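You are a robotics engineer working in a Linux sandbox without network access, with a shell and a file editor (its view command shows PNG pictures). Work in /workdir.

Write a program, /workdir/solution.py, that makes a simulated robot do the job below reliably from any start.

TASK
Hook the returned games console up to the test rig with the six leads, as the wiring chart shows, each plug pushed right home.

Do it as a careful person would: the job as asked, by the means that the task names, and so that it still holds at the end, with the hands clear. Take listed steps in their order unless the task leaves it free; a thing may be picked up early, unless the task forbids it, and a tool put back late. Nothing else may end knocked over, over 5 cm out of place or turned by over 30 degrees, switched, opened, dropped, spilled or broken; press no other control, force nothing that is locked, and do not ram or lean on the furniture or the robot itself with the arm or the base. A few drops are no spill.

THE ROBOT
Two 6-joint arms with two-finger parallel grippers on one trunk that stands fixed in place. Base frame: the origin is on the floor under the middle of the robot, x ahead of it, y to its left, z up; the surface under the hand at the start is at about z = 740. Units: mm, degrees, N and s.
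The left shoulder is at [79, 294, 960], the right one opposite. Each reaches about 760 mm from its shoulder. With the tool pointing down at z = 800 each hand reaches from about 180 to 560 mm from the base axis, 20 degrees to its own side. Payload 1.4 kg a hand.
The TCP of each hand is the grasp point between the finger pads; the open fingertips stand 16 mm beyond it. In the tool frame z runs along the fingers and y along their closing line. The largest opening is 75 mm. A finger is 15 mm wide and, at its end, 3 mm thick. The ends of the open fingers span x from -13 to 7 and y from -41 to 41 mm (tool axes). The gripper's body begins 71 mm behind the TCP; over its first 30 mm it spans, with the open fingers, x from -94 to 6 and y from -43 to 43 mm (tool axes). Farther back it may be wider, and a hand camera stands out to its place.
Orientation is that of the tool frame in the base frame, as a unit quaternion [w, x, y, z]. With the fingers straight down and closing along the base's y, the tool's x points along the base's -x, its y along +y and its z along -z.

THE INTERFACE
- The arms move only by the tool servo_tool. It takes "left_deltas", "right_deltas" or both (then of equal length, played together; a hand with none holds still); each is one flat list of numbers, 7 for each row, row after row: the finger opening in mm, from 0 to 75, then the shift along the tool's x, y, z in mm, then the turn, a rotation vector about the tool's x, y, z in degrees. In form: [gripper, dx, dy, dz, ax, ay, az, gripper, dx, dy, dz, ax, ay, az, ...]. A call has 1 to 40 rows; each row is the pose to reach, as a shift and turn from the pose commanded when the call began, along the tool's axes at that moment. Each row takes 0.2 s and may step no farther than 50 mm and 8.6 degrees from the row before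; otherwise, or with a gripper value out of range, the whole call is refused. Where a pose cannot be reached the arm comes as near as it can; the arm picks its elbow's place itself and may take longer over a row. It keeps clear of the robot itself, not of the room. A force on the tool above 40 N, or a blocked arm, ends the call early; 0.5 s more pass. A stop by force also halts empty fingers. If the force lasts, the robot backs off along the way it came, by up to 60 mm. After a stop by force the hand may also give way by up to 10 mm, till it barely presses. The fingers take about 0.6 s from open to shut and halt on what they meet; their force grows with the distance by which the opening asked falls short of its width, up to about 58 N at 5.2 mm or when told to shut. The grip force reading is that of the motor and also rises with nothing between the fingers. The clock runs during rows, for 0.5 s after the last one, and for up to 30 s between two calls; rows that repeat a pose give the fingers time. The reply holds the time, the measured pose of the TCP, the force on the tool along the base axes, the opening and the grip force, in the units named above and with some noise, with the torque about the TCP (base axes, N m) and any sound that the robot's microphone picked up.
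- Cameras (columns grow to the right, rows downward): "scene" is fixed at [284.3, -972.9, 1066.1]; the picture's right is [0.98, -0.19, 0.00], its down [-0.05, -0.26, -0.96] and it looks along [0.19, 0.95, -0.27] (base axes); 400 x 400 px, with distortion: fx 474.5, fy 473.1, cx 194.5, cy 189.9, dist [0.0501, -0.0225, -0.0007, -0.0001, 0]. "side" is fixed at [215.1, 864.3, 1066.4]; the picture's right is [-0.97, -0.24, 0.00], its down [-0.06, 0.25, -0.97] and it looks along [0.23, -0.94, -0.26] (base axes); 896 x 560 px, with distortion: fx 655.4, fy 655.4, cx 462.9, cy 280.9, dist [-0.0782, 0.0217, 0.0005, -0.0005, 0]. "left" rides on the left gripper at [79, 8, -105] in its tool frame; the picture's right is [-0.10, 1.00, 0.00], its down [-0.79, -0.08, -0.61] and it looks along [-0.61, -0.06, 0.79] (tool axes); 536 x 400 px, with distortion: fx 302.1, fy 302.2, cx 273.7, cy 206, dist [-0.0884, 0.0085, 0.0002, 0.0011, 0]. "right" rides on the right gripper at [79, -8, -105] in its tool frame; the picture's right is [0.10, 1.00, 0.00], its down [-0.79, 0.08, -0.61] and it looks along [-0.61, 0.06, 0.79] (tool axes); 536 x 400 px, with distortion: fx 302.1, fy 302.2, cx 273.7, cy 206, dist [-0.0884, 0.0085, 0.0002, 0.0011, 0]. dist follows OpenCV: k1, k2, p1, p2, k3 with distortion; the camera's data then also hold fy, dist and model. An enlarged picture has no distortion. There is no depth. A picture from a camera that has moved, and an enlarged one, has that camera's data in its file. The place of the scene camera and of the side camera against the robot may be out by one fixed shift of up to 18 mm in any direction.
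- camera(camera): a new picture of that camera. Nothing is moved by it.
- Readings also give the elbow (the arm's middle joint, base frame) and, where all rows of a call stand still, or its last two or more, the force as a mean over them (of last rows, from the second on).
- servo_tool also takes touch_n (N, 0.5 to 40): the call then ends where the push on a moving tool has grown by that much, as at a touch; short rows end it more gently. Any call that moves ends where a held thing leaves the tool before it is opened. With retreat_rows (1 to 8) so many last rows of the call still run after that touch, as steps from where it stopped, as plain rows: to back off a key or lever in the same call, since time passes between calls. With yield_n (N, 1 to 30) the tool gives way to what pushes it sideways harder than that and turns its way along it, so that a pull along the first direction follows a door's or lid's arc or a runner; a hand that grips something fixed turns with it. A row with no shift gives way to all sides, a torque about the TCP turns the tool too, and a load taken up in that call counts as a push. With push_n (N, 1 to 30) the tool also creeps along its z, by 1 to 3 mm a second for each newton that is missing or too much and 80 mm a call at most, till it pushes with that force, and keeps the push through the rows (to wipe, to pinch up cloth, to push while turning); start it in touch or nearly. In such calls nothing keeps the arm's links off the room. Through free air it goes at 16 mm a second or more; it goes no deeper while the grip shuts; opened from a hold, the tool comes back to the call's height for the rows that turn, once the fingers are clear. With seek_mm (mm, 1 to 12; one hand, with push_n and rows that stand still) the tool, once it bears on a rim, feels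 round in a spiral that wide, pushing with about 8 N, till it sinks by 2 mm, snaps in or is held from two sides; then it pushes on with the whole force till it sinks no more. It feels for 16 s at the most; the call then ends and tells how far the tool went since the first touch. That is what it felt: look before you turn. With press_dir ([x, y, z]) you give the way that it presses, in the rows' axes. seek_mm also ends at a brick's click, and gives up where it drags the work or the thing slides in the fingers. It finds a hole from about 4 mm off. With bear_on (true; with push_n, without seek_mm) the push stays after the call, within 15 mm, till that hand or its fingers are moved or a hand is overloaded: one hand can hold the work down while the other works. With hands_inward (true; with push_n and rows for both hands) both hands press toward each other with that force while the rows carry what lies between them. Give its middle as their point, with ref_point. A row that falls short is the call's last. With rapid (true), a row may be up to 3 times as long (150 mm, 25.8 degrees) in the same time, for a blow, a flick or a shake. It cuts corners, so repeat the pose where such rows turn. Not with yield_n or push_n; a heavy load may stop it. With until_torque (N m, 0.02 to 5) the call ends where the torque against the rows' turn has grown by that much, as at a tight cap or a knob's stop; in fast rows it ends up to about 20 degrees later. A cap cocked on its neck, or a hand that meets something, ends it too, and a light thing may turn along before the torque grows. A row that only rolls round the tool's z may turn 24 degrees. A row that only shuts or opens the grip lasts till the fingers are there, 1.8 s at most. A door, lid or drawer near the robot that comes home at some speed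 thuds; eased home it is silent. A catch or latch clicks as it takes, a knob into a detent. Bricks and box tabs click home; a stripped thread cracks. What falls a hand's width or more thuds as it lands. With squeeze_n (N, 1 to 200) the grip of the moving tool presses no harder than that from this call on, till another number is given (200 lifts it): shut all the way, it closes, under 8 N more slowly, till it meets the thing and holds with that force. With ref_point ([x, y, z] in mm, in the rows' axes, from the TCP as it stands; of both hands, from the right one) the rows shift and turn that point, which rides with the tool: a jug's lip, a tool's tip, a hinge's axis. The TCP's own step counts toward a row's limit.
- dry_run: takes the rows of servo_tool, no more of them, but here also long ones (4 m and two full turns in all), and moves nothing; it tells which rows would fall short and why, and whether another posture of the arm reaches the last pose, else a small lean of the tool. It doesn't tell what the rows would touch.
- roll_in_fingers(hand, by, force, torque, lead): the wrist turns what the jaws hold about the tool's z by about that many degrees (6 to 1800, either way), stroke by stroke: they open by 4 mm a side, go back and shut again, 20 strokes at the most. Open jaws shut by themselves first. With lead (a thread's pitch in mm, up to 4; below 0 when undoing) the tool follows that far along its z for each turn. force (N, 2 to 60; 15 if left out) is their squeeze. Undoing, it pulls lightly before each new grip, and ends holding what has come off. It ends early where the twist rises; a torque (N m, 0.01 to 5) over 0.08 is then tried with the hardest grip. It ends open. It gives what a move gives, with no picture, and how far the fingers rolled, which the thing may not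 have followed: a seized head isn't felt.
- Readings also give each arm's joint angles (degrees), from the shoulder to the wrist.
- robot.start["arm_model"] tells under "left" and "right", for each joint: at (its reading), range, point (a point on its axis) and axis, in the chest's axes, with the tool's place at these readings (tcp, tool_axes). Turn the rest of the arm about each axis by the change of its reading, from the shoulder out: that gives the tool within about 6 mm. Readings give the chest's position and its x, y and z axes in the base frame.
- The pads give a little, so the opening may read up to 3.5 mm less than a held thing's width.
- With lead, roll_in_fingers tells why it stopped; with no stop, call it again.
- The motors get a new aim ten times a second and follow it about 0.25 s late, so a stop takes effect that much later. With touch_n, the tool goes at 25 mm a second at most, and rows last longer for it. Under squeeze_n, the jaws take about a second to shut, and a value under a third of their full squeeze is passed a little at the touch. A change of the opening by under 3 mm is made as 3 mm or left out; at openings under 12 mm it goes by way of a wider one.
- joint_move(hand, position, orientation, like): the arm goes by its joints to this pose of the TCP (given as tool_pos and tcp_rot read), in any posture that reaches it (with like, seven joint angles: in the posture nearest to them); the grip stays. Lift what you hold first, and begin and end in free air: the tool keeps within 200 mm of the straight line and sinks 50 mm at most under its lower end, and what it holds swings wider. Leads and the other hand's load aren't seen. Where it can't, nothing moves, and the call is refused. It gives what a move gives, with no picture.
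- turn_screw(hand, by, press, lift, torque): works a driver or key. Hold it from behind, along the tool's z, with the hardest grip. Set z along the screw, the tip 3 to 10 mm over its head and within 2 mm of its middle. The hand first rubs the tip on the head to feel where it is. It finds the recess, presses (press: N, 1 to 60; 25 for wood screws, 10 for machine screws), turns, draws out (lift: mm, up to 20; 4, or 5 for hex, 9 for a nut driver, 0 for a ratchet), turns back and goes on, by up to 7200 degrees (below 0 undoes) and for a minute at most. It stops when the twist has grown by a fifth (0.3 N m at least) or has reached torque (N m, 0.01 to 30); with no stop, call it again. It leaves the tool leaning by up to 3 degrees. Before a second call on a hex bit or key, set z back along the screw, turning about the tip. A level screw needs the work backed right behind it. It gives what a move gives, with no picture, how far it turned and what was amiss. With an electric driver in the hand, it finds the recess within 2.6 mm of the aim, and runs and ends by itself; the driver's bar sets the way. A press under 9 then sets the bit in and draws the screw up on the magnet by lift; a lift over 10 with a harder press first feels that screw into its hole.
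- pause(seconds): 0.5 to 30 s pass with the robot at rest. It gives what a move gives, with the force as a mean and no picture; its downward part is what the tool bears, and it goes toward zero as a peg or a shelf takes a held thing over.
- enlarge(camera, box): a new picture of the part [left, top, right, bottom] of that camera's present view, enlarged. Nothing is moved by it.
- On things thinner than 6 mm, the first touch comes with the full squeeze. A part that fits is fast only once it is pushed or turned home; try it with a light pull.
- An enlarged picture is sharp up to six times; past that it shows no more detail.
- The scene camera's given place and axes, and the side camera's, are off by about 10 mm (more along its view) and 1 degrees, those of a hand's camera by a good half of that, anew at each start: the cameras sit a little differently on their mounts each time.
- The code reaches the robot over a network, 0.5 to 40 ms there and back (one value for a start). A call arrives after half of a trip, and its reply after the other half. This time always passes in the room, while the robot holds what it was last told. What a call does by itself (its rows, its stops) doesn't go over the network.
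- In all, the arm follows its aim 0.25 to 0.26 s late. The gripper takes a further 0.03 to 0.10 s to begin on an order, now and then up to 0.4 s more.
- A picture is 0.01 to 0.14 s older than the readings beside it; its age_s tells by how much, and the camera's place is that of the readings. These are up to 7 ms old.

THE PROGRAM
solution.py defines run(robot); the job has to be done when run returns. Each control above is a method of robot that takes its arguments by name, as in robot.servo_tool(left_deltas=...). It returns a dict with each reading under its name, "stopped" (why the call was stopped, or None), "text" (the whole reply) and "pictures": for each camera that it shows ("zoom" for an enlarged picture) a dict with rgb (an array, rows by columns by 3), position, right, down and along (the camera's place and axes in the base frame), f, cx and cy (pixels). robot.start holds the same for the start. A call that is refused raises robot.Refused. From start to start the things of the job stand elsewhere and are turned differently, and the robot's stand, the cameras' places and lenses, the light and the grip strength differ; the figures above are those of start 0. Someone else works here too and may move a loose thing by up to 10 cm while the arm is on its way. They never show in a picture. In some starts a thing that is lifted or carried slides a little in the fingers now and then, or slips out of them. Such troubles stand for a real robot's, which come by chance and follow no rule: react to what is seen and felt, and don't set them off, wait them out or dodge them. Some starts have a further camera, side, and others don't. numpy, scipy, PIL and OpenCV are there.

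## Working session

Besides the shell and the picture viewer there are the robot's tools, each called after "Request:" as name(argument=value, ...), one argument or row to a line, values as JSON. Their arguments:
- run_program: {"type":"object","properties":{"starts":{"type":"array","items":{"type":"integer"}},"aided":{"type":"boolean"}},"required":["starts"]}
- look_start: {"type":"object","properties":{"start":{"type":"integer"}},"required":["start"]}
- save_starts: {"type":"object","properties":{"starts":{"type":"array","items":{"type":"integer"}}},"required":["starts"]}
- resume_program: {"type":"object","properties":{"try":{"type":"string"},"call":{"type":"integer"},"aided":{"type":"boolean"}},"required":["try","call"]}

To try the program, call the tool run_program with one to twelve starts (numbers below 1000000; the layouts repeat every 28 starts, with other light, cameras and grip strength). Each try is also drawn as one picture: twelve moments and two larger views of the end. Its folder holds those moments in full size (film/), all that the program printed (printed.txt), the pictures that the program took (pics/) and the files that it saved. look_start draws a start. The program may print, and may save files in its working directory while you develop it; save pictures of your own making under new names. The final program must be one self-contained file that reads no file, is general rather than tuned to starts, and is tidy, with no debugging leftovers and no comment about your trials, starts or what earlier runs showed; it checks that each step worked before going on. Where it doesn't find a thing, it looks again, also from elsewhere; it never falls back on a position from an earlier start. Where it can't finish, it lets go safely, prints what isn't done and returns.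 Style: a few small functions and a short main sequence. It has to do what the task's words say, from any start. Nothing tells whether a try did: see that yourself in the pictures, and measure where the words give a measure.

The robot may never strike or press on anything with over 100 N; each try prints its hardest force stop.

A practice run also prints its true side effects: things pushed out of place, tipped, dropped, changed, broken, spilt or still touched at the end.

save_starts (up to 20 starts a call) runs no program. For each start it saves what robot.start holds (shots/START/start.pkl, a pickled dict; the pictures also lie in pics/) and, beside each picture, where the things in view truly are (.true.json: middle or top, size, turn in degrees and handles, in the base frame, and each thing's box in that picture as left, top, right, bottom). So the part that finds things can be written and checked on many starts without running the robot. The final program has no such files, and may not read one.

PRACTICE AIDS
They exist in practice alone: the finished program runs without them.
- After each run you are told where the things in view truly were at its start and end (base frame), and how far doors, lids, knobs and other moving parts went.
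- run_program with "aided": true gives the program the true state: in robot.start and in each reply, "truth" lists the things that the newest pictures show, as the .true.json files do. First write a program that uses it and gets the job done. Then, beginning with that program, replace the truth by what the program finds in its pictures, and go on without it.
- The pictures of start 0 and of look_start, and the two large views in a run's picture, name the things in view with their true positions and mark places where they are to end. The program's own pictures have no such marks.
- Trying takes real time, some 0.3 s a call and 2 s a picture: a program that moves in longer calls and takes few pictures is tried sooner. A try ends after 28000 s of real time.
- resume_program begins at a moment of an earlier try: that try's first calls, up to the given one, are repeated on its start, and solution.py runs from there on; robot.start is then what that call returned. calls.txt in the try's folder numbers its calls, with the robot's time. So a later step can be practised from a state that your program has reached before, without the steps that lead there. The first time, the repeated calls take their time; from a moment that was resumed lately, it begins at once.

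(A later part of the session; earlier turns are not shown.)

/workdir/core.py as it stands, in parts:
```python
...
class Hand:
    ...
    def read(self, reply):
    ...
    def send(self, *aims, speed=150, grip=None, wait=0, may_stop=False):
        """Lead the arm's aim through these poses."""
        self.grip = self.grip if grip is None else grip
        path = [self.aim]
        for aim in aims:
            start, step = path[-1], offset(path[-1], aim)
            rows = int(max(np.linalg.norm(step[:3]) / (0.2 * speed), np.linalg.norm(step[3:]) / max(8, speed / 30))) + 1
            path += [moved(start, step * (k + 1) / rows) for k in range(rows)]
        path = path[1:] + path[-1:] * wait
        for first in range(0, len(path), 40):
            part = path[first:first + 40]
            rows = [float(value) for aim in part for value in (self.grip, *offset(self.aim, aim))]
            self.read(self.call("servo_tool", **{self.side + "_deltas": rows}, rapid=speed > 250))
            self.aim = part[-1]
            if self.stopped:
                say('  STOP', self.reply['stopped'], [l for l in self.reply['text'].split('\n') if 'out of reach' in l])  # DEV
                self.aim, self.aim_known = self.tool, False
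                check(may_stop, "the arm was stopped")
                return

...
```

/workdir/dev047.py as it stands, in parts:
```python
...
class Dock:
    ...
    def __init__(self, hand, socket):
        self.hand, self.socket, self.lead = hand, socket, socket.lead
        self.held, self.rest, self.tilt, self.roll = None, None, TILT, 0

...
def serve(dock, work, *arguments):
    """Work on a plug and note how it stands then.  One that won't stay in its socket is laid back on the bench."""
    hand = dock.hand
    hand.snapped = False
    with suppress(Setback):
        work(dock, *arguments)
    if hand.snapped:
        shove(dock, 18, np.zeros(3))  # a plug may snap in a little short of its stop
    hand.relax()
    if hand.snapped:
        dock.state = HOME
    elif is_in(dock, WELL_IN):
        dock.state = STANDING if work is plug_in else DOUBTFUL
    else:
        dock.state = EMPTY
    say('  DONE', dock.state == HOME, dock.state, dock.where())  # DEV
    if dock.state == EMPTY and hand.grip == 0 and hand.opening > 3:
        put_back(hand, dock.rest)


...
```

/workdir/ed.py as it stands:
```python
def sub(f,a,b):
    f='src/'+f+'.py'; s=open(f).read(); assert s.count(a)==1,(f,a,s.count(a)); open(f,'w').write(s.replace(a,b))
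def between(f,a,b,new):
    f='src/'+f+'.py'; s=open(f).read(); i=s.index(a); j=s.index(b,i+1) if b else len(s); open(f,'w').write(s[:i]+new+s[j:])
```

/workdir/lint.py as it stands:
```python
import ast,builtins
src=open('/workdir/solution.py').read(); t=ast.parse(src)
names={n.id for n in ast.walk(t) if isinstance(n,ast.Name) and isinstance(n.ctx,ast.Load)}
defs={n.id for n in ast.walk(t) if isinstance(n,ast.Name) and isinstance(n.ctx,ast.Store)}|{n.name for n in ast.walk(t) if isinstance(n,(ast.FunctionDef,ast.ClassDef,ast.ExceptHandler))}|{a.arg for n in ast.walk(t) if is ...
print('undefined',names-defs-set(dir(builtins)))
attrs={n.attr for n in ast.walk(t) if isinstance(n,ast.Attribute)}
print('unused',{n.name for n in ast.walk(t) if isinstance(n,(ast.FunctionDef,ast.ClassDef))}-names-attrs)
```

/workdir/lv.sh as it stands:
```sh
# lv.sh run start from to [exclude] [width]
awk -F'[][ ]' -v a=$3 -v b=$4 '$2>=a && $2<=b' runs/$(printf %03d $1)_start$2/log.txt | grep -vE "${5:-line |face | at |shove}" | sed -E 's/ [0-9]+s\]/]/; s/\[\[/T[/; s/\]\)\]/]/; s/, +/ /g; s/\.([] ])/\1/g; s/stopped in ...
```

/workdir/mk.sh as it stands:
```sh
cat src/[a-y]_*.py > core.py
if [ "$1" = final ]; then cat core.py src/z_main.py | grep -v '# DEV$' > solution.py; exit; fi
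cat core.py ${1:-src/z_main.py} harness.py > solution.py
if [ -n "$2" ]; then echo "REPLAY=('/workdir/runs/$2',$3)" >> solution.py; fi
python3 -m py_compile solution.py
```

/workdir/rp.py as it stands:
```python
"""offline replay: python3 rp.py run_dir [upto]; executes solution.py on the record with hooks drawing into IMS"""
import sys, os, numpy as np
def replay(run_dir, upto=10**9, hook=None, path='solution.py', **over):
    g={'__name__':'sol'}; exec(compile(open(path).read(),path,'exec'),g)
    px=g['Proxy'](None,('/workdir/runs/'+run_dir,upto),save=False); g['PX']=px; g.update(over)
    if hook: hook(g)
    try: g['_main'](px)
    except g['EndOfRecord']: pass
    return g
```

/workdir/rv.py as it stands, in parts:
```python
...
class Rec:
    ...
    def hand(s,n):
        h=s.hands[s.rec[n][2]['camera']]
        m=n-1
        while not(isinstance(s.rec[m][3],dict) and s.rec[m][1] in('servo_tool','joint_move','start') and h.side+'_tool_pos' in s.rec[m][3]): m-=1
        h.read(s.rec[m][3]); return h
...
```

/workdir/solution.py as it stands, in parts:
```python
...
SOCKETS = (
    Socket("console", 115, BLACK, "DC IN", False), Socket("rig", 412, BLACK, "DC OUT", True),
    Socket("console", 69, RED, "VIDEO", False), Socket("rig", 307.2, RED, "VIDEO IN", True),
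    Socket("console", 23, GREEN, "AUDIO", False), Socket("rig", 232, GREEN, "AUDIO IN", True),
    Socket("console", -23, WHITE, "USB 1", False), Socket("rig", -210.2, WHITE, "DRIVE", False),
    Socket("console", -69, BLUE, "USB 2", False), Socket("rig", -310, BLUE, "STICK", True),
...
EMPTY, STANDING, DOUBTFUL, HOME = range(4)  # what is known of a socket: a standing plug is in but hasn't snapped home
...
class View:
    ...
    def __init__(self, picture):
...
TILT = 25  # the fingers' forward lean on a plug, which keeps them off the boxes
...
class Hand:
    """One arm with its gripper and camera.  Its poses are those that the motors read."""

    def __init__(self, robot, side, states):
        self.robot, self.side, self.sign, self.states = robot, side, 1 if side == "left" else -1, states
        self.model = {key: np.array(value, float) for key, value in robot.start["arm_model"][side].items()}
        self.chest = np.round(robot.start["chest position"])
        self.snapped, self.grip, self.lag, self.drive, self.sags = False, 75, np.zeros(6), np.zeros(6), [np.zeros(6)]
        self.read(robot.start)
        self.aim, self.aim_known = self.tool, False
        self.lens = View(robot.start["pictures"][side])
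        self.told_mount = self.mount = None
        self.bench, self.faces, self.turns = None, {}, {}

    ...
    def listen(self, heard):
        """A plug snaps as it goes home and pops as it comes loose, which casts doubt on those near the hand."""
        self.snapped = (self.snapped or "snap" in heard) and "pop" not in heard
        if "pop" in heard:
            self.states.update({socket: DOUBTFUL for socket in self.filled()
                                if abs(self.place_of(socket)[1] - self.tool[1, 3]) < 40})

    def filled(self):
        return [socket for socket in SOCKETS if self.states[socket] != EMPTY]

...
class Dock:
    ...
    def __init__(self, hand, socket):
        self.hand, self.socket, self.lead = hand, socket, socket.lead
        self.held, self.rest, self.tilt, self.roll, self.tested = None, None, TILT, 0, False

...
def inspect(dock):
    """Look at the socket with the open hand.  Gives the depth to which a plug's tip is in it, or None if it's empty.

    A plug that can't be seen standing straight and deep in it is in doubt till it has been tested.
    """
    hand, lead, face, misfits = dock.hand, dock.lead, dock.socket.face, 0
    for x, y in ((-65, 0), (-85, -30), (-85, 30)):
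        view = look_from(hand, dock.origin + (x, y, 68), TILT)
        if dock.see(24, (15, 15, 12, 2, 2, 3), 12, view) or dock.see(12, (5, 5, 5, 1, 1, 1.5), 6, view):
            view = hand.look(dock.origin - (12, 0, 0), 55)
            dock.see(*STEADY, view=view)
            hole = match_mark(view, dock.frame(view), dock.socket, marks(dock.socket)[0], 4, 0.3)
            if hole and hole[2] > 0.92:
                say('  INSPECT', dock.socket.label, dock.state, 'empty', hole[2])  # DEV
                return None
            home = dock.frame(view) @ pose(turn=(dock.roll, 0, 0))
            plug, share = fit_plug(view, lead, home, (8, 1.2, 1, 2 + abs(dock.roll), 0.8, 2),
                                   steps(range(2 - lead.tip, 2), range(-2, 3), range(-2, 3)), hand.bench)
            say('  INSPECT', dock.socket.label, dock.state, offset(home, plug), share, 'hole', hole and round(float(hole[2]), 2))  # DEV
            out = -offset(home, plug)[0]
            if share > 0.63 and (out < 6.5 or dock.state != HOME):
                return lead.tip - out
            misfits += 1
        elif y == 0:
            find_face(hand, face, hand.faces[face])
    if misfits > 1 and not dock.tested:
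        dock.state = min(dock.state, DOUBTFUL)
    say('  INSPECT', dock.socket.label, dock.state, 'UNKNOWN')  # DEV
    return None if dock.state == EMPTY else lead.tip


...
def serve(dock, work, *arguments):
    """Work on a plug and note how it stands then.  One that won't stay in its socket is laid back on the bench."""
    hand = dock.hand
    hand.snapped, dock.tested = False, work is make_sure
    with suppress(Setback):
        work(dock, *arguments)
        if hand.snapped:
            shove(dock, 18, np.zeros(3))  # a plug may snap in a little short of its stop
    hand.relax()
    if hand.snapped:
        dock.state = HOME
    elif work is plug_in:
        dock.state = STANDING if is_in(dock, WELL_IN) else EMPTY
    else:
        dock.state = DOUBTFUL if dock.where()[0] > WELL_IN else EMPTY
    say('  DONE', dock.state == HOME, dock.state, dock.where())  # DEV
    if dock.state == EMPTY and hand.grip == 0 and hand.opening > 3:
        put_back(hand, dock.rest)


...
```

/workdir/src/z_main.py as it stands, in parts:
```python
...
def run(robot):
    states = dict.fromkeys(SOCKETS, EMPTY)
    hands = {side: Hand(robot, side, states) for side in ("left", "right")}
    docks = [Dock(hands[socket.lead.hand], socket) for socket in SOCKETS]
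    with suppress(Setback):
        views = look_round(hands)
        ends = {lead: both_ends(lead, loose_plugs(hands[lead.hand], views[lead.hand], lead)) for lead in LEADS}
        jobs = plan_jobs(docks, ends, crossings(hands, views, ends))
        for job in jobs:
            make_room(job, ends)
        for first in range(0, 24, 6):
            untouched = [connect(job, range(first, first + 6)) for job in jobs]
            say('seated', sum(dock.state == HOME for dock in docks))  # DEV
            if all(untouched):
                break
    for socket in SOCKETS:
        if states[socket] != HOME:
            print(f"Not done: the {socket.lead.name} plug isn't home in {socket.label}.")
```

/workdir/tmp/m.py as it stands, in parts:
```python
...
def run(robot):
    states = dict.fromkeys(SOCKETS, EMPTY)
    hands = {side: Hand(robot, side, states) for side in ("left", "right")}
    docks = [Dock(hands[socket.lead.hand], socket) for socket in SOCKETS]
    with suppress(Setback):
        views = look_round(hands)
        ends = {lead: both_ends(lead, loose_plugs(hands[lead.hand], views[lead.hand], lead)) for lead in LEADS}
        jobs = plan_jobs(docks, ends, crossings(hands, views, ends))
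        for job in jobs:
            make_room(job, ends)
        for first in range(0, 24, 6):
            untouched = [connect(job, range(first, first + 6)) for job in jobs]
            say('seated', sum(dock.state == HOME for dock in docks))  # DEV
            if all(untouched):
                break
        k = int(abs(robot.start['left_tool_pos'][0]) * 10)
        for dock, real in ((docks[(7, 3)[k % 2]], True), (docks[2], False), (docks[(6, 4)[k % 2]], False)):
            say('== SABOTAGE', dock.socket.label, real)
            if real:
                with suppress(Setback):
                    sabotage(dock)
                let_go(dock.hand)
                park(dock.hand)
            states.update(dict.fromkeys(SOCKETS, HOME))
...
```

Request:
run_program(
  starts=[284,312,287,288],
)

```text
start 284: the program ran to its end; ended at 1645 s after 1242 calls; force stops 4, the hardest at 40 N; side effects: none; picture: runs/053_start284/film.png
truly, at the start (base frame, mm): black lead middle [349.0, 18.0, 742.0]; black plug middle [386.0, 223.0, 746.0], turned -10.0 degrees; black plug middle [312.0, -188.0, 746.0], turned 170.0 degrees; red lead middle [485.0, 141.0, 742.0]; red plug middle [491.0, 348.0, 746.0], turned -2.0 degrees; red plug middle [478.0, -67.0, 746.0], turned 178.0 degrees; green lead middle [406.0, 120.0, 743.0]; green plug middle [425.0, 287.0, 746.0], turned -7.0 degrees; green plug middle [386.0, -47.0, 746.0], turned 173.0 degrees; white lead middle [378.0, -389.0, 742.0]; white plug middle [378.0, -225.0, 745.0], turned 0.0 degrees; white plug middle [378.0, -552.0, 745.0], turned -180.0 degrees; blue lead middle [483.0, -430.0, 742.0]; blue plug middle [473.0, -221.0, 745.0], turned 3.0 degrees; blue plug middle [493.0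, -638.0, 745.0], turned -177.0 degrees; yellow lead middle [323.0, -297.0, 744.0]
truly, at the end (base frame, mm): black lead middle [438.0, 126.0, 762.0]; black plug middle [518.0, 266.0, 774.0], turned -88.0 degrees; black plug middle [520.0, -26.0, 774.0], turned -92.0 degrees; red lead middle [423.0, 47.0, 753.0]; red plug middle [517.0, 162.0, 773.0], turned -90.0 degrees; red plug middle [518.0, -73.0, 773.0], turned -89.0 degrees; green lead middle [449.0, -15.0, 762.0]; green plug middle [523.0, 87.0, 774.0], turned -90.0 degrees; green plug middle [524.0, -118.0, 774.0], turned -91.0 degrees; white lead middle [444.0, -261.0, 761.0]; white plug middle [520.0, -165.0, 774.0], turned -89.0 degrees; white plug middle [518.0, -355.0, 774.0], turned -91.0 degrees; blue lead middle [426.0, -332.0, 754.0]; blue plug middle [520.0, -210.0, 773.0], turned -90.0 degrees; blue plug middle [518.0, -455.0, 774.0], turned -91.0 degrees; yellow lead middle [441.0, -406.0, 762.0]
[933 1223s] seated 12
[978 1282s] seated 12
[1100 1444s] seated after sabotage VIDEO IN 12
[1141 1500s] seated after sabotage VIDEO 12
[1200 1592s] seated after sabotage AUDIO 12

start 312: the program ran to its end; ended at 1727 s after 1318 calls; force stops 2, the hardest at 40 N; side effects: none; picture: runs/053_start312/film.png
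truly, at the start (base frame, mm): black lead middle [349.0, 18.0, 742.0]; black plug middle [386.0, 223.0, 746.0], turned -10.0 degrees; black plug middle [312.0, -188.0, 746.0], turned 170.0 degrees; red lead middle [485.0, 141.0, 742.0]; red plug middle [491.0, 348.0, 746.0], turned -2.0 degrees; red plug middle [478.0, -67.0, 746.0], turned 178.0 degrees; green lead middle [406.0, 120.0, 743.0]; green plug middle [425.0, 287.0, 746.0], turned -7.0 degrees; green plug middle [386.0, -47.0, 746.0], turned 173.0 degrees; white lead middle [378.0, -389.0, 742.0]; white plug middle [378.0, -225.0, 745.0], turned 0.0 degrees; white plug middle [378.0, -552.0, 745.0], turned -180.0 degrees; blue lead middle [483.0, -430.0, 742.0]; blue plug middle [473.0, -221.0, 745.0], turned 3.0 degrees; blue plug middle [493.0, -638.0, 745.0], turned -177.0 degrees; yellow lead middle [323.0, -297.0, 744.0]
truly, at the end (base frame, mm): black lead middle [441.0, 126.0, 760.0]; black plug middle [518.0, 266.0, 773.0], turned -88.0 degrees; black plug middle [520.0, -30.0, 774.0], turned -92.0 degrees; red lead middle [427.0, 46.0, 755.0]; red plug middle [517.0, 162.0, 774.0], turned -90.0 degrees; red plug middle [519.0, -77.0, 773.0], turned -89.0 degrees; green lead middle [450.0, -17.0, 763.0]; green plug middle [523.0, 87.0, 774.0], turned -90.0 degrees; green plug middle [524.0, -122.0, 774.0], turned -91.0 degrees; white lead middle [443.0, -264.0, 761.0]; white plug middle [520.0, -169.0, 774.0], turned -88.0 degrees; white plug middle [518.0, -355.0, 774.0], turned -91.0 degrees; blue lead middle [425.0, -335.0, 754.0]; blue plug middle [520.0, -214.0, 774.0], turned -90.0 degrees; blue plug middle [518.0, -455.0, 774.0], turned -91.0 degrees; yellow lead middle [440.0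, -408.0, 762.0]
[912 1171s] seated 12
[992 1277s] seated 12
[1034 1333s] seated 12
[1077 1406s] seated after sabotage VIDEO IN 12
[1228 1616s] seated after sabotage VIDEO 12
[1267 1668s] seated after sabotage AUDIO 12

start 287: the program ran to its end; ended at 1629 s after 1200 calls; force stops 3, the hardest at 40 N; side effects: none; picture: runs/053_start287/film.png
truly, at the start (base frame, mm): black lead middle [393.0, 290.0, 743.0]; black plug middle [441.0, 493.0, 746.0], turned -13.0 degrees; black plug middle [342.0, 88.0, 747.0], turned 165.0 degrees; red lead middle [366.0, 189.0, 742.0]; red plug middle [362.0, 397.0, 746.0], turned 1.0 degrees; red plug middle [371.0, -18.0, 746.0], turned 180.0 degrees; green lead middle [446.0, 227.0, 743.0]; green plug middle [461.0, 395.0, 746.0], turned -5.0 degrees; green plug middle [431.0, 60.0, 746.0], turned 175.0 degrees; white lead middle [344.0, -181.0, 742.0]; white plug middle [316.0, -20.0, 745.0], turned 10.0 degrees; white plug middle [372.0, -342.0, 745.0], turned -170.0 degrees; blue lead middle [458.0, -240.0, 743.0]; blue plug middle [445.0, -33.0, 745.0], turned 6.0 degrees; blue plug middle [424.0, -440.0, 745.0], turned 157.0 degrees; yellow lead middle [468.0, -327.0, 742.0]
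truly, at the end (base frame, mm): black lead middle [436.0, 277.0, 756.0]; black plug middle [519.0, 417.0, 774.0], turned -89.0 degrees; black plug middle [520.0, 135.0, 774.0], turned -91.0 degrees; red lead middle [421.0, 195.0, 756.0]; red plug middle [517.0, 311.0, 774.0], turned -89.0 degrees; red plug middle [519.0, 88.0, 774.0], turned -90.0 degrees; green lead middle [447.0, 142.0, 758.0]; green plug middle [523.0, 237.0, 774.0], turned -90.0 degrees; green plug middle [524.0, 42.0, 774.0], turned -90.0 degrees; white lead middle [446.0, -101.0, 764.0]; white plug middle [520.0, -4.0, 774.0], turned -89.0 degrees; white plug middle [518.0, -206.0, 773.0], turned -89.0 degrees; blue lead middle [429.0, -175.0, 755.0]; blue plug middle [519.0, -51.0, 773.0], turned -87.0 degrees; blue plug middle [518.0, -305.0, 774.0], turned -90.0 degrees; yellow lead middle [449.0, -252.0, 755.0]
[945 1267s] seated 12
[987 1319s] seated 12
[1073 1467s] seated after sabotage DRIVE 12
[1115 1521s] seated after sabotage VIDEO 12
[1158 1577s] seated after sabotage USB 1 12

start 288: the program ran to its end; ended at 1590 s after 1215 calls; force stops 1, the hardest at 40 N; side effects: none; picture: runs/053_start288/film.png
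truly, at the start (base frame, mm): black lead middle [339.0, 107.0, 742.0]; black plug middle [379.0, 311.0, 746.0], turned -11.0 degrees; black plug middle [298.0, -98.0, 746.0], turned 169.0 degrees; red lead middle [480.0, 202.0, 742.0]; red plug middle [480.0, 409.0, 746.0], turned 0.0 degrees; red plug middle [480.0, -5.0, 746.0], turned 180.0 degrees; green lead middle [407.0, 211.0, 743.0]; green plug middle [427.0, 378.0, 746.0], turned -7.0 degrees; green plug middle [386.0, 44.0, 746.0], turned 173.0 degrees; white lead middle [360.0, -207.0, 742.0]; white plug middle [344.0, -44.0, 745.0], turned 6.0 degrees; white plug middle [365.0, -370.0, 745.0], turned 178.0 degrees; blue lead middle [506.0, -348.0, 742.0]; blue plug middle [481.0, -142.0, 745.0], turned 7.0 degrees; blue plug middle [532.0, -555.0, 745.0], turned -173.0 degrees; yellow lead middle [406.0, -291.0, 742.0]
truly, at the end (base frame, mm): black lead middle [436.0, 228.0, 761.0]; black plug middle [519.0, 367.0, 774.0], turned -89.0 degrees; black plug middle [520.0, 84.0, 774.0], turned -91.0 degrees; red lead middle [421.0, 148.0, 754.0]; red plug middle [517.0, 262.0, 774.0], turned -90.0 degrees; red plug middle [519.0, 38.0, 774.0], turned -92.0 degrees; green lead middle [446.0, 92.0, 763.0]; green plug middle [523.0, 187.0, 774.0], turned -90.0 degrees; green plug middle [524.0, -8.0, 774.0], turned -90.0 degrees; white lead middle [446.0, -154.0, 764.0]; white plug middle [520.0, -55.0, 774.0], turned -88.0 degrees; white plug middle [518.0, -255.0, 774.0], turned -90.0 degrees; blue lead middle [428.0, -228.0, 754.0]; blue plug middle [519.0, -102.0, 773.0], turned -87.0 degrees; blue plug middle [518.0, -355.0, 774.0], turned -90.0 degrees; yellow lead middle [443.0, -300.0,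 760.0]
[958 1222s] seated 12
[1000 1279s] seated 12
[1072 1389s] seated after sabotage DRIVE 12
[1131 1481s] seated after sabotage VIDEO 12
[1173 1535s] seated after sabotage USB 1 12
```

```bash
cd /workdir; sh lv.sh 53 312 912 992 | grep -E "INSPECT|==|DONE|pull|HEARD|FAILED" | head -24; for s in 284 312 287 288; do echo "-- $s"; sed -n '/SABOT/,$p' runs/053_start$s/log.txt | grep -E "==|DONE|FAILED|HEARD" | sed -E 's/ [0-9]+s\]/]/; s/servo_tool //' | cut -c1-44 | tr '\n' ';'; echo; done; python3 - <<'E'
import glob,re,numpy as np
x=[]
for f in glob.glob('runs/04[35]_*/log.txt')+glob.glob('runs/05[123]_*/log.txt'):
    for l in open(f).read().split('SABOT')[0].split('\n'):
        m=re.search(r'INSPECT (.*?) (True|3) \[(.*?)\] ([\d.]+) hole',l)
        if m and float(m.group(4))>0.63 and float(m.group(3).split()[0])<-6.4: print(f[5:17],l[:90])
        if m: x.append(1)
print(len(x))
E
```

```text
[915] INSPECT AUDIO 3 [-6.7 3.8 0.2 6.1 0.3 -0.4] 1.0 hole None
[918] INSPECT AUDIO 3 [-0.8 -0.2 0.2 6 -0.4 -0.9] 0.96 hole None
[921] INSPECT AUDIO IN 3 [-4.1 0.1 0.6 1.9 -0.1 0.8] 0.96 hole None
[925] INSPECT VIDEO 3 [-7.1 3.2 -1.5 -1.6 -0.4 -0.4] 0.58 hole None
[928] INSPECT VIDEO 3 [-7.6 2 -2 1.4 0.4 0.7] 0.91 hole None
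[930] INSPECT VIDEO 2 UNKNOWN
[930] == again PULL VIDEO 9
[951] before pull [8.4 -0.2 -0.3] -0.7 []
[953] after pull [8.3 0 0.1] -0.7 []
[955] DONE True 3 [11.1 3.2 -0.6]
[960] INSPECT VIDEO 3 [-2.4 -0.3 1.7 1 0.7 0.2] 0.95 hole None
[963] INSPECT VIDEO IN 3 [-2.1 0.2 1.1 0.1 0.6 -0.1] 0.98 hole None
[967] INSPECT USB 1 3 [-2.2 -0.5 -0.6 -3.4 1.6 1.1] 0.73 hole None
[970] INSPECT DRIVE 3 [-3.3 0.2 0.2 -1.3 0.5 -1.3] 0.85 hole None
[974] INSPECT USB 2 3 [-2.3 -0.4 1.3 -1.3 -0.4 -0.3] 0.97 hole None
[977] INSPECT STICK 3 [-2.2 0.2 1.3 -0.2 0.4 -0.9] 0.95 hole None
[981] INSPECT NET 3 [-1.5 -0.5 1 -2.3 -0 0.1] 0.94 hole None
[984] INSPECT NET IN 3 [-1.1 0.1 0.6 -1.5 0.2 -1.9] 0.97 hole None
[988] INSPECT DC IN 3 [-0.3 0.2 -0.3 0.1 0.6 -3 ] 0.88 hole None
[991] INSPECT DC OUT 3 [0.4 0.2 -0.6 1 0.5 0.7] 0.88 hole None
-- 284
[978] == SABOTAGE VIDEO IN True;[989] HEARD pop;[1027] == again PULL VIDEO IN 9;[1034] HEARD snap;[1037] DONE True 3 [13.8 -2.5 -0.4];[1047] == again PULL VIDEO 9;[1058] DONE False 2 [13.6 1.5 9.8];[1063] == again PULL VIDEO 5.23;[1090] DONE True 3 [12. 1.2 0. ];[1100] == SABOTAGE VIDEO False;[1103] == again PULL VIDEO 1.0;[1131] DONE True 3 [13.5 2.7 -0.6];[1141] == SABOTAGE AUDIO False;[1144] == again PULL AUDIO 10.66;[1190] DONE True 3 [14.7 -1.1 0.2];
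-- 312
[1034] == SABOTAGE VIDEO IN True;[1047] HEARD pop;[1077] == SABOTAGE VIDEO False;[1080] == again PULL VIDEO 1.88;[1107] DONE True 3 [12.2 1.8 0.4];[1122] == again PULL VIDEO IN 9;[1137] DONE False 0 [-9.2 5.5 -13.4];[1169] == red VIDEO IN [454.2 273.2] 67.66;[1213] HEARD snap;[1216] DONE True 3 [8.1 -0.9 -1.3];[1228] == SABOTAGE AUDIO False;[1231] == again PULL AUDIO 12.7;[1257] DONE True 3 [15.9 3. 0.2];
-- 287
[987] == SABOTAGE DRIVE True;[1001] HEARD pop;[1051] == again PULL DRIVE 9;[1061] HEARD snap;[1064] DONE True 3 [12.6 1.3 -1.5];[1073] == SABOTAGE VIDEO False;[1076] == again PULL VIDEO 5.39;[1105] DONE True 3 [11.4 2.3 1. ];[1115] == SABOTAGE USB 1 False;[1118] == again PULL USB 1 4.47;[1148] DONE True 3 [11.2 -1.8 0.6];
-- 288
[1000] == SABOTAGE DRIVE True;[1016] HEARD pop;[1051] == again PULL DRIVE 9;[1060] HEARD snap;[1063] DONE True 3 [13.6 0.5 -2. ];[1072] == SABOTAGE VIDEO False;[1075] == again PULL VIDEO 5.75;[1121] DONE True 3 [10. 1.8 0.7];[1131] == SABOTAGE USB 1 False;[1134] == again PULL USB 1 4.64;[1163] DONE True 3 [11.4 -2.6 -0.5];
043_start162 [922 1126s] INSPECT VIDEO True [-8. 3.8 -2.3 0.2 0.5 0.4] 0.93 hole None
043_start151 [1031 1355s] INSPECT VIDEO IN True [-8.6 0.5 -1.7 0.1 -0.3 -1.7] 0.75 hole None
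043_start151 [1298 1694s] INSPECT VIDEO IN True [-9.2 0.9 -1.5 -1.5 0.1 -4.6] 0.72 hole None
053_start312 [915 1174s] INSPECT AUDIO 3 [-6.7 3.8 0.2 6.1 0.3 -0.4] 1.0 hole None
053_start312 [928 1190s] INSPECT VIDEO 3 [-7.6 2. -2. 1.4 0.4 0.7] 0.91 hole None
052_start284 [352 456s] INSPECT VIDEO 3 [-6.9 2.4 -1.3 0.3 0.7 -0. ] 0.95 hole None
051_start268 [997 1279s] INSPECT USB 1 3 [-6.6 -0.3 0.6 -0.8 -0.1 1.6] 0.89 hole None
1466
```

```bash
cd /workdir; cat > tmp/e.py <<'E'
from ed import *
sub('e_hand', '''    def __init__(self, robot, side, states):
        self.robot, self.side, self.sign, self.states = robot, side, 1 if side == "left" else -1, states
''', '''    def __init__(self, robot, side, states, suspects):
        self.robot, self.side, self.sign = robot, side, 1 if side == "left" else -1
        self.states, self.suspects = states, suspects
''')
sub('e_hand', '''        """A plug snaps as it goes home and pops as it comes loose, which casts doubt on those near the hand."""
''', '''        """A plug snaps as it goes home and pops as it comes loose: then all are suspect, and the near ones in doubt."""
''')
sub('e_hand', '''        if "pop" in heard:
''', '''        if "pop" in heard:
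            self.suspects.update(self.filled())
''')
sub('h_dock', '''self.held, self.rest, self.tilt, self.roll, self.tested = None, None, TILT, 0, False''', '''self.held, self.rest, self.tilt, self.roll = None, None, TILT, 0''')
sub('h_dock', "A plug that can't be seen standing straight and deep in it is in doubt till it has been tested.", "A suspect plug that can't be seen standing straight and deep in it is put in doubt.")
sub('h_dock', '''    hand, lead, face, misfits = dock.hand, dock.lead, dock.socket.face, 0
''', '''    hand, lead, face, misfit = dock.hand, dock.lead, dock.socket.face, False
    suspect = dock.state == HOME and dock.socket in hand.suspects
''')
sub('h_dock', '''(out < 6.5 or dock.state != HOME)''', '''(out < 6.5 or not suspect)''')
sub('h_dock', '''            misfits += 1
''', '''            misfit = True
''')
sub('h_dock', '''    if misfits > 1 and not dock.tested:
        dock.state = min(dock.state, DOUBTFUL)
''', '''    if suspect and misfit:
        dock.state = DOUBTFUL
''')
sub('h_dock', '''    hand.snapped, dock.tested = False, work is make_sure
''', '''    hand.snapped = False
''')
sub('h_dock', '''    if hand.snapped:
        dock.state = HOME
''', '''    if hand.snapped:
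        dock.state = HOME
        hand.suspects.discard(dock.socket)
''')
sub('z_main', '''    states = dict.fromkeys(SOCKETS, EMPTY)
    hands = {side: Hand(robot, side, states) for''', '''    states, suspects = dict.fromkeys(SOCKETS, EMPTY), set()
    hands = {side: Hand(robot, side, states, suspects) for''')
E
PYTHONPATH=. python3 tmp/e.py; python3 - <<'E'
old=open('tmp/m.py').read()
s=open('src/z_main.py').read()
i=s.index('    for socket in SOCKETS:\n        if states')
open('tmp/m.py','w').write(s[:i]+old[old.index("        k = int(abs"):])
E
sh mk.sh tmp/m.py; cp solution.py tmp/dev.py; sh mk.sh final; python3 lint.py; cat > tmp/t.py <<'E'
import sys; sys.path.insert(0,'/workdir')
from rp import replay
g=replay(sys.argv[1],path='tmp/dev.py')
print(sys.argv[1],g['PX'].n,len(g['PX'].old)); print([l[:50] for l in g['_LOG'] if 'again' in l or 'UNKNOWN' in l])
E
(timeout 500 python3 tmp/t.py 053_start287 2>&1 | tail -3) & (timeout 500 python3 tmp/t.py 053_start288 2>&1 | tail -3); wait; grep -c DEV solution.py
```

```text
undefined set()
unused {'__init__'}
[1158 1577s] seated after sabotage USB 1 12
053_start287 1200 1200
['[1051 1430s] INSPECT DRIVE 2 UNKNOWN', '[1051 1430s] == again PULL DRIVE 9', '[1076 1470s] == again PULL VIDEO 5.39', '[1118 1524s] == again PULL USB 1 4.47']
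[1173 1535s] seated after sabotage USB 1 12
053_start288 1215 1215
['[1051 1355s] INSPECT DRIVE 2 UNKNOWN', '[1051 1355s] == again PULL DRIVE 9', '[1075 1391s] == again PULL VIDEO 5.75', '[1134 1483s] == again PULL USB 1 4.64']
0
```

```bash
cd /workdir && cp solution.py sol054_final.py && wc solution.py && python3 lint.py; grep -c DEV solution.py; ls
```

```text
 1586 10465 78294 solution.py
undefined set()
unused {'__init__'}
0
__pycache__
a5.py
ba.py
ba2.py
base.py
core.py
dbg.py
dev047.py
ds.py
ds2.py
ds3.py
ds4.py
ds5.py
ds6.py
dv.py
e1.py
e10.py
e11.py
e12.py
e13.py
e14.py
e14b.py
e15.py
e16.py
e2.py
e3.py
e4.py
e5.py
e6.py
e7.py
e8.py
e8_base.py
e9.py
ed.py
ev.sh
fin.py
gb.py
grab
grab.py
harness.py
lg.py
lg.sh
lint.py
lv.sh
mk.sh
mkt.sh
mkx.sh
mont.py
o1.py
o2.py
o3.py
ov.py
pf.py
pics
pv.py
rp.py
runs
rv.py
sh.py
shots
sm.py
sol029.py
sol034.py
sol038.py
sol039.py
sol041.py
sol043.py
sol045.py
sol046_final.py
sol054_final.py
solution.py
src
src_old1
src_old10
src_old11
src_old2
src_old3
src_old4
src_old5
src_old6
src_old7
src_old8
src_old9
start0
sv.py
t1.py
t10.py
t100.py
t101.py
t102.py
t103.py
t104.py
t105.py
t106.py
t107.py
t108.py
t109.py
t11.py
t110.py
t111.py
t112.py
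t113.py
t114.py
t12.py
t13.py
t14.py
t15.py
t16.py
t17.py
t18.py
t19.py
t2.py
t20.py
t21.py
t22.py
t23.py
t24.py
t25.py
t26.py
t27.py
t28.py
t29.py
t3.py
t30.py
t31.py
t32.py
t33.py
t34.py
t35.py
t36.py
t37.py
t38.py
t39.py
t3a.py
t4.py
t40.py
t41.py
t42.py
t43.py
t44.py
t45.py
t46.py
t47.py
t48.py
t49.py
t5.py
t50.py
t51.py
t52.py
t53.py
t54.py
t55.py
t56.py
t57.py
t58.py
t59.py
t6.py
t60.py
t61.py
t62.py
t63.py
t64.py
t65.py
t66.py
t67.py
t68.py
t69.py
t7.py
t70.py
t71.py
t72.py
t73.py
t74.py
t75.py
t76.py
t77.py
t78.py
t79.py
t8.py
t80.py
t81.py
t82.py
t83.py
t84.py
t85.py
t86.py
t87.py
t88.py
t89.py
t9.py
t90.py
t91.py
t92.py
t93.py
t94.py
t95.py
t96.py
t97.py
t98.py
t99.py
tmp
tr.py
vw.py
x1.py
x2.sh
x_common.py
yel.py
```

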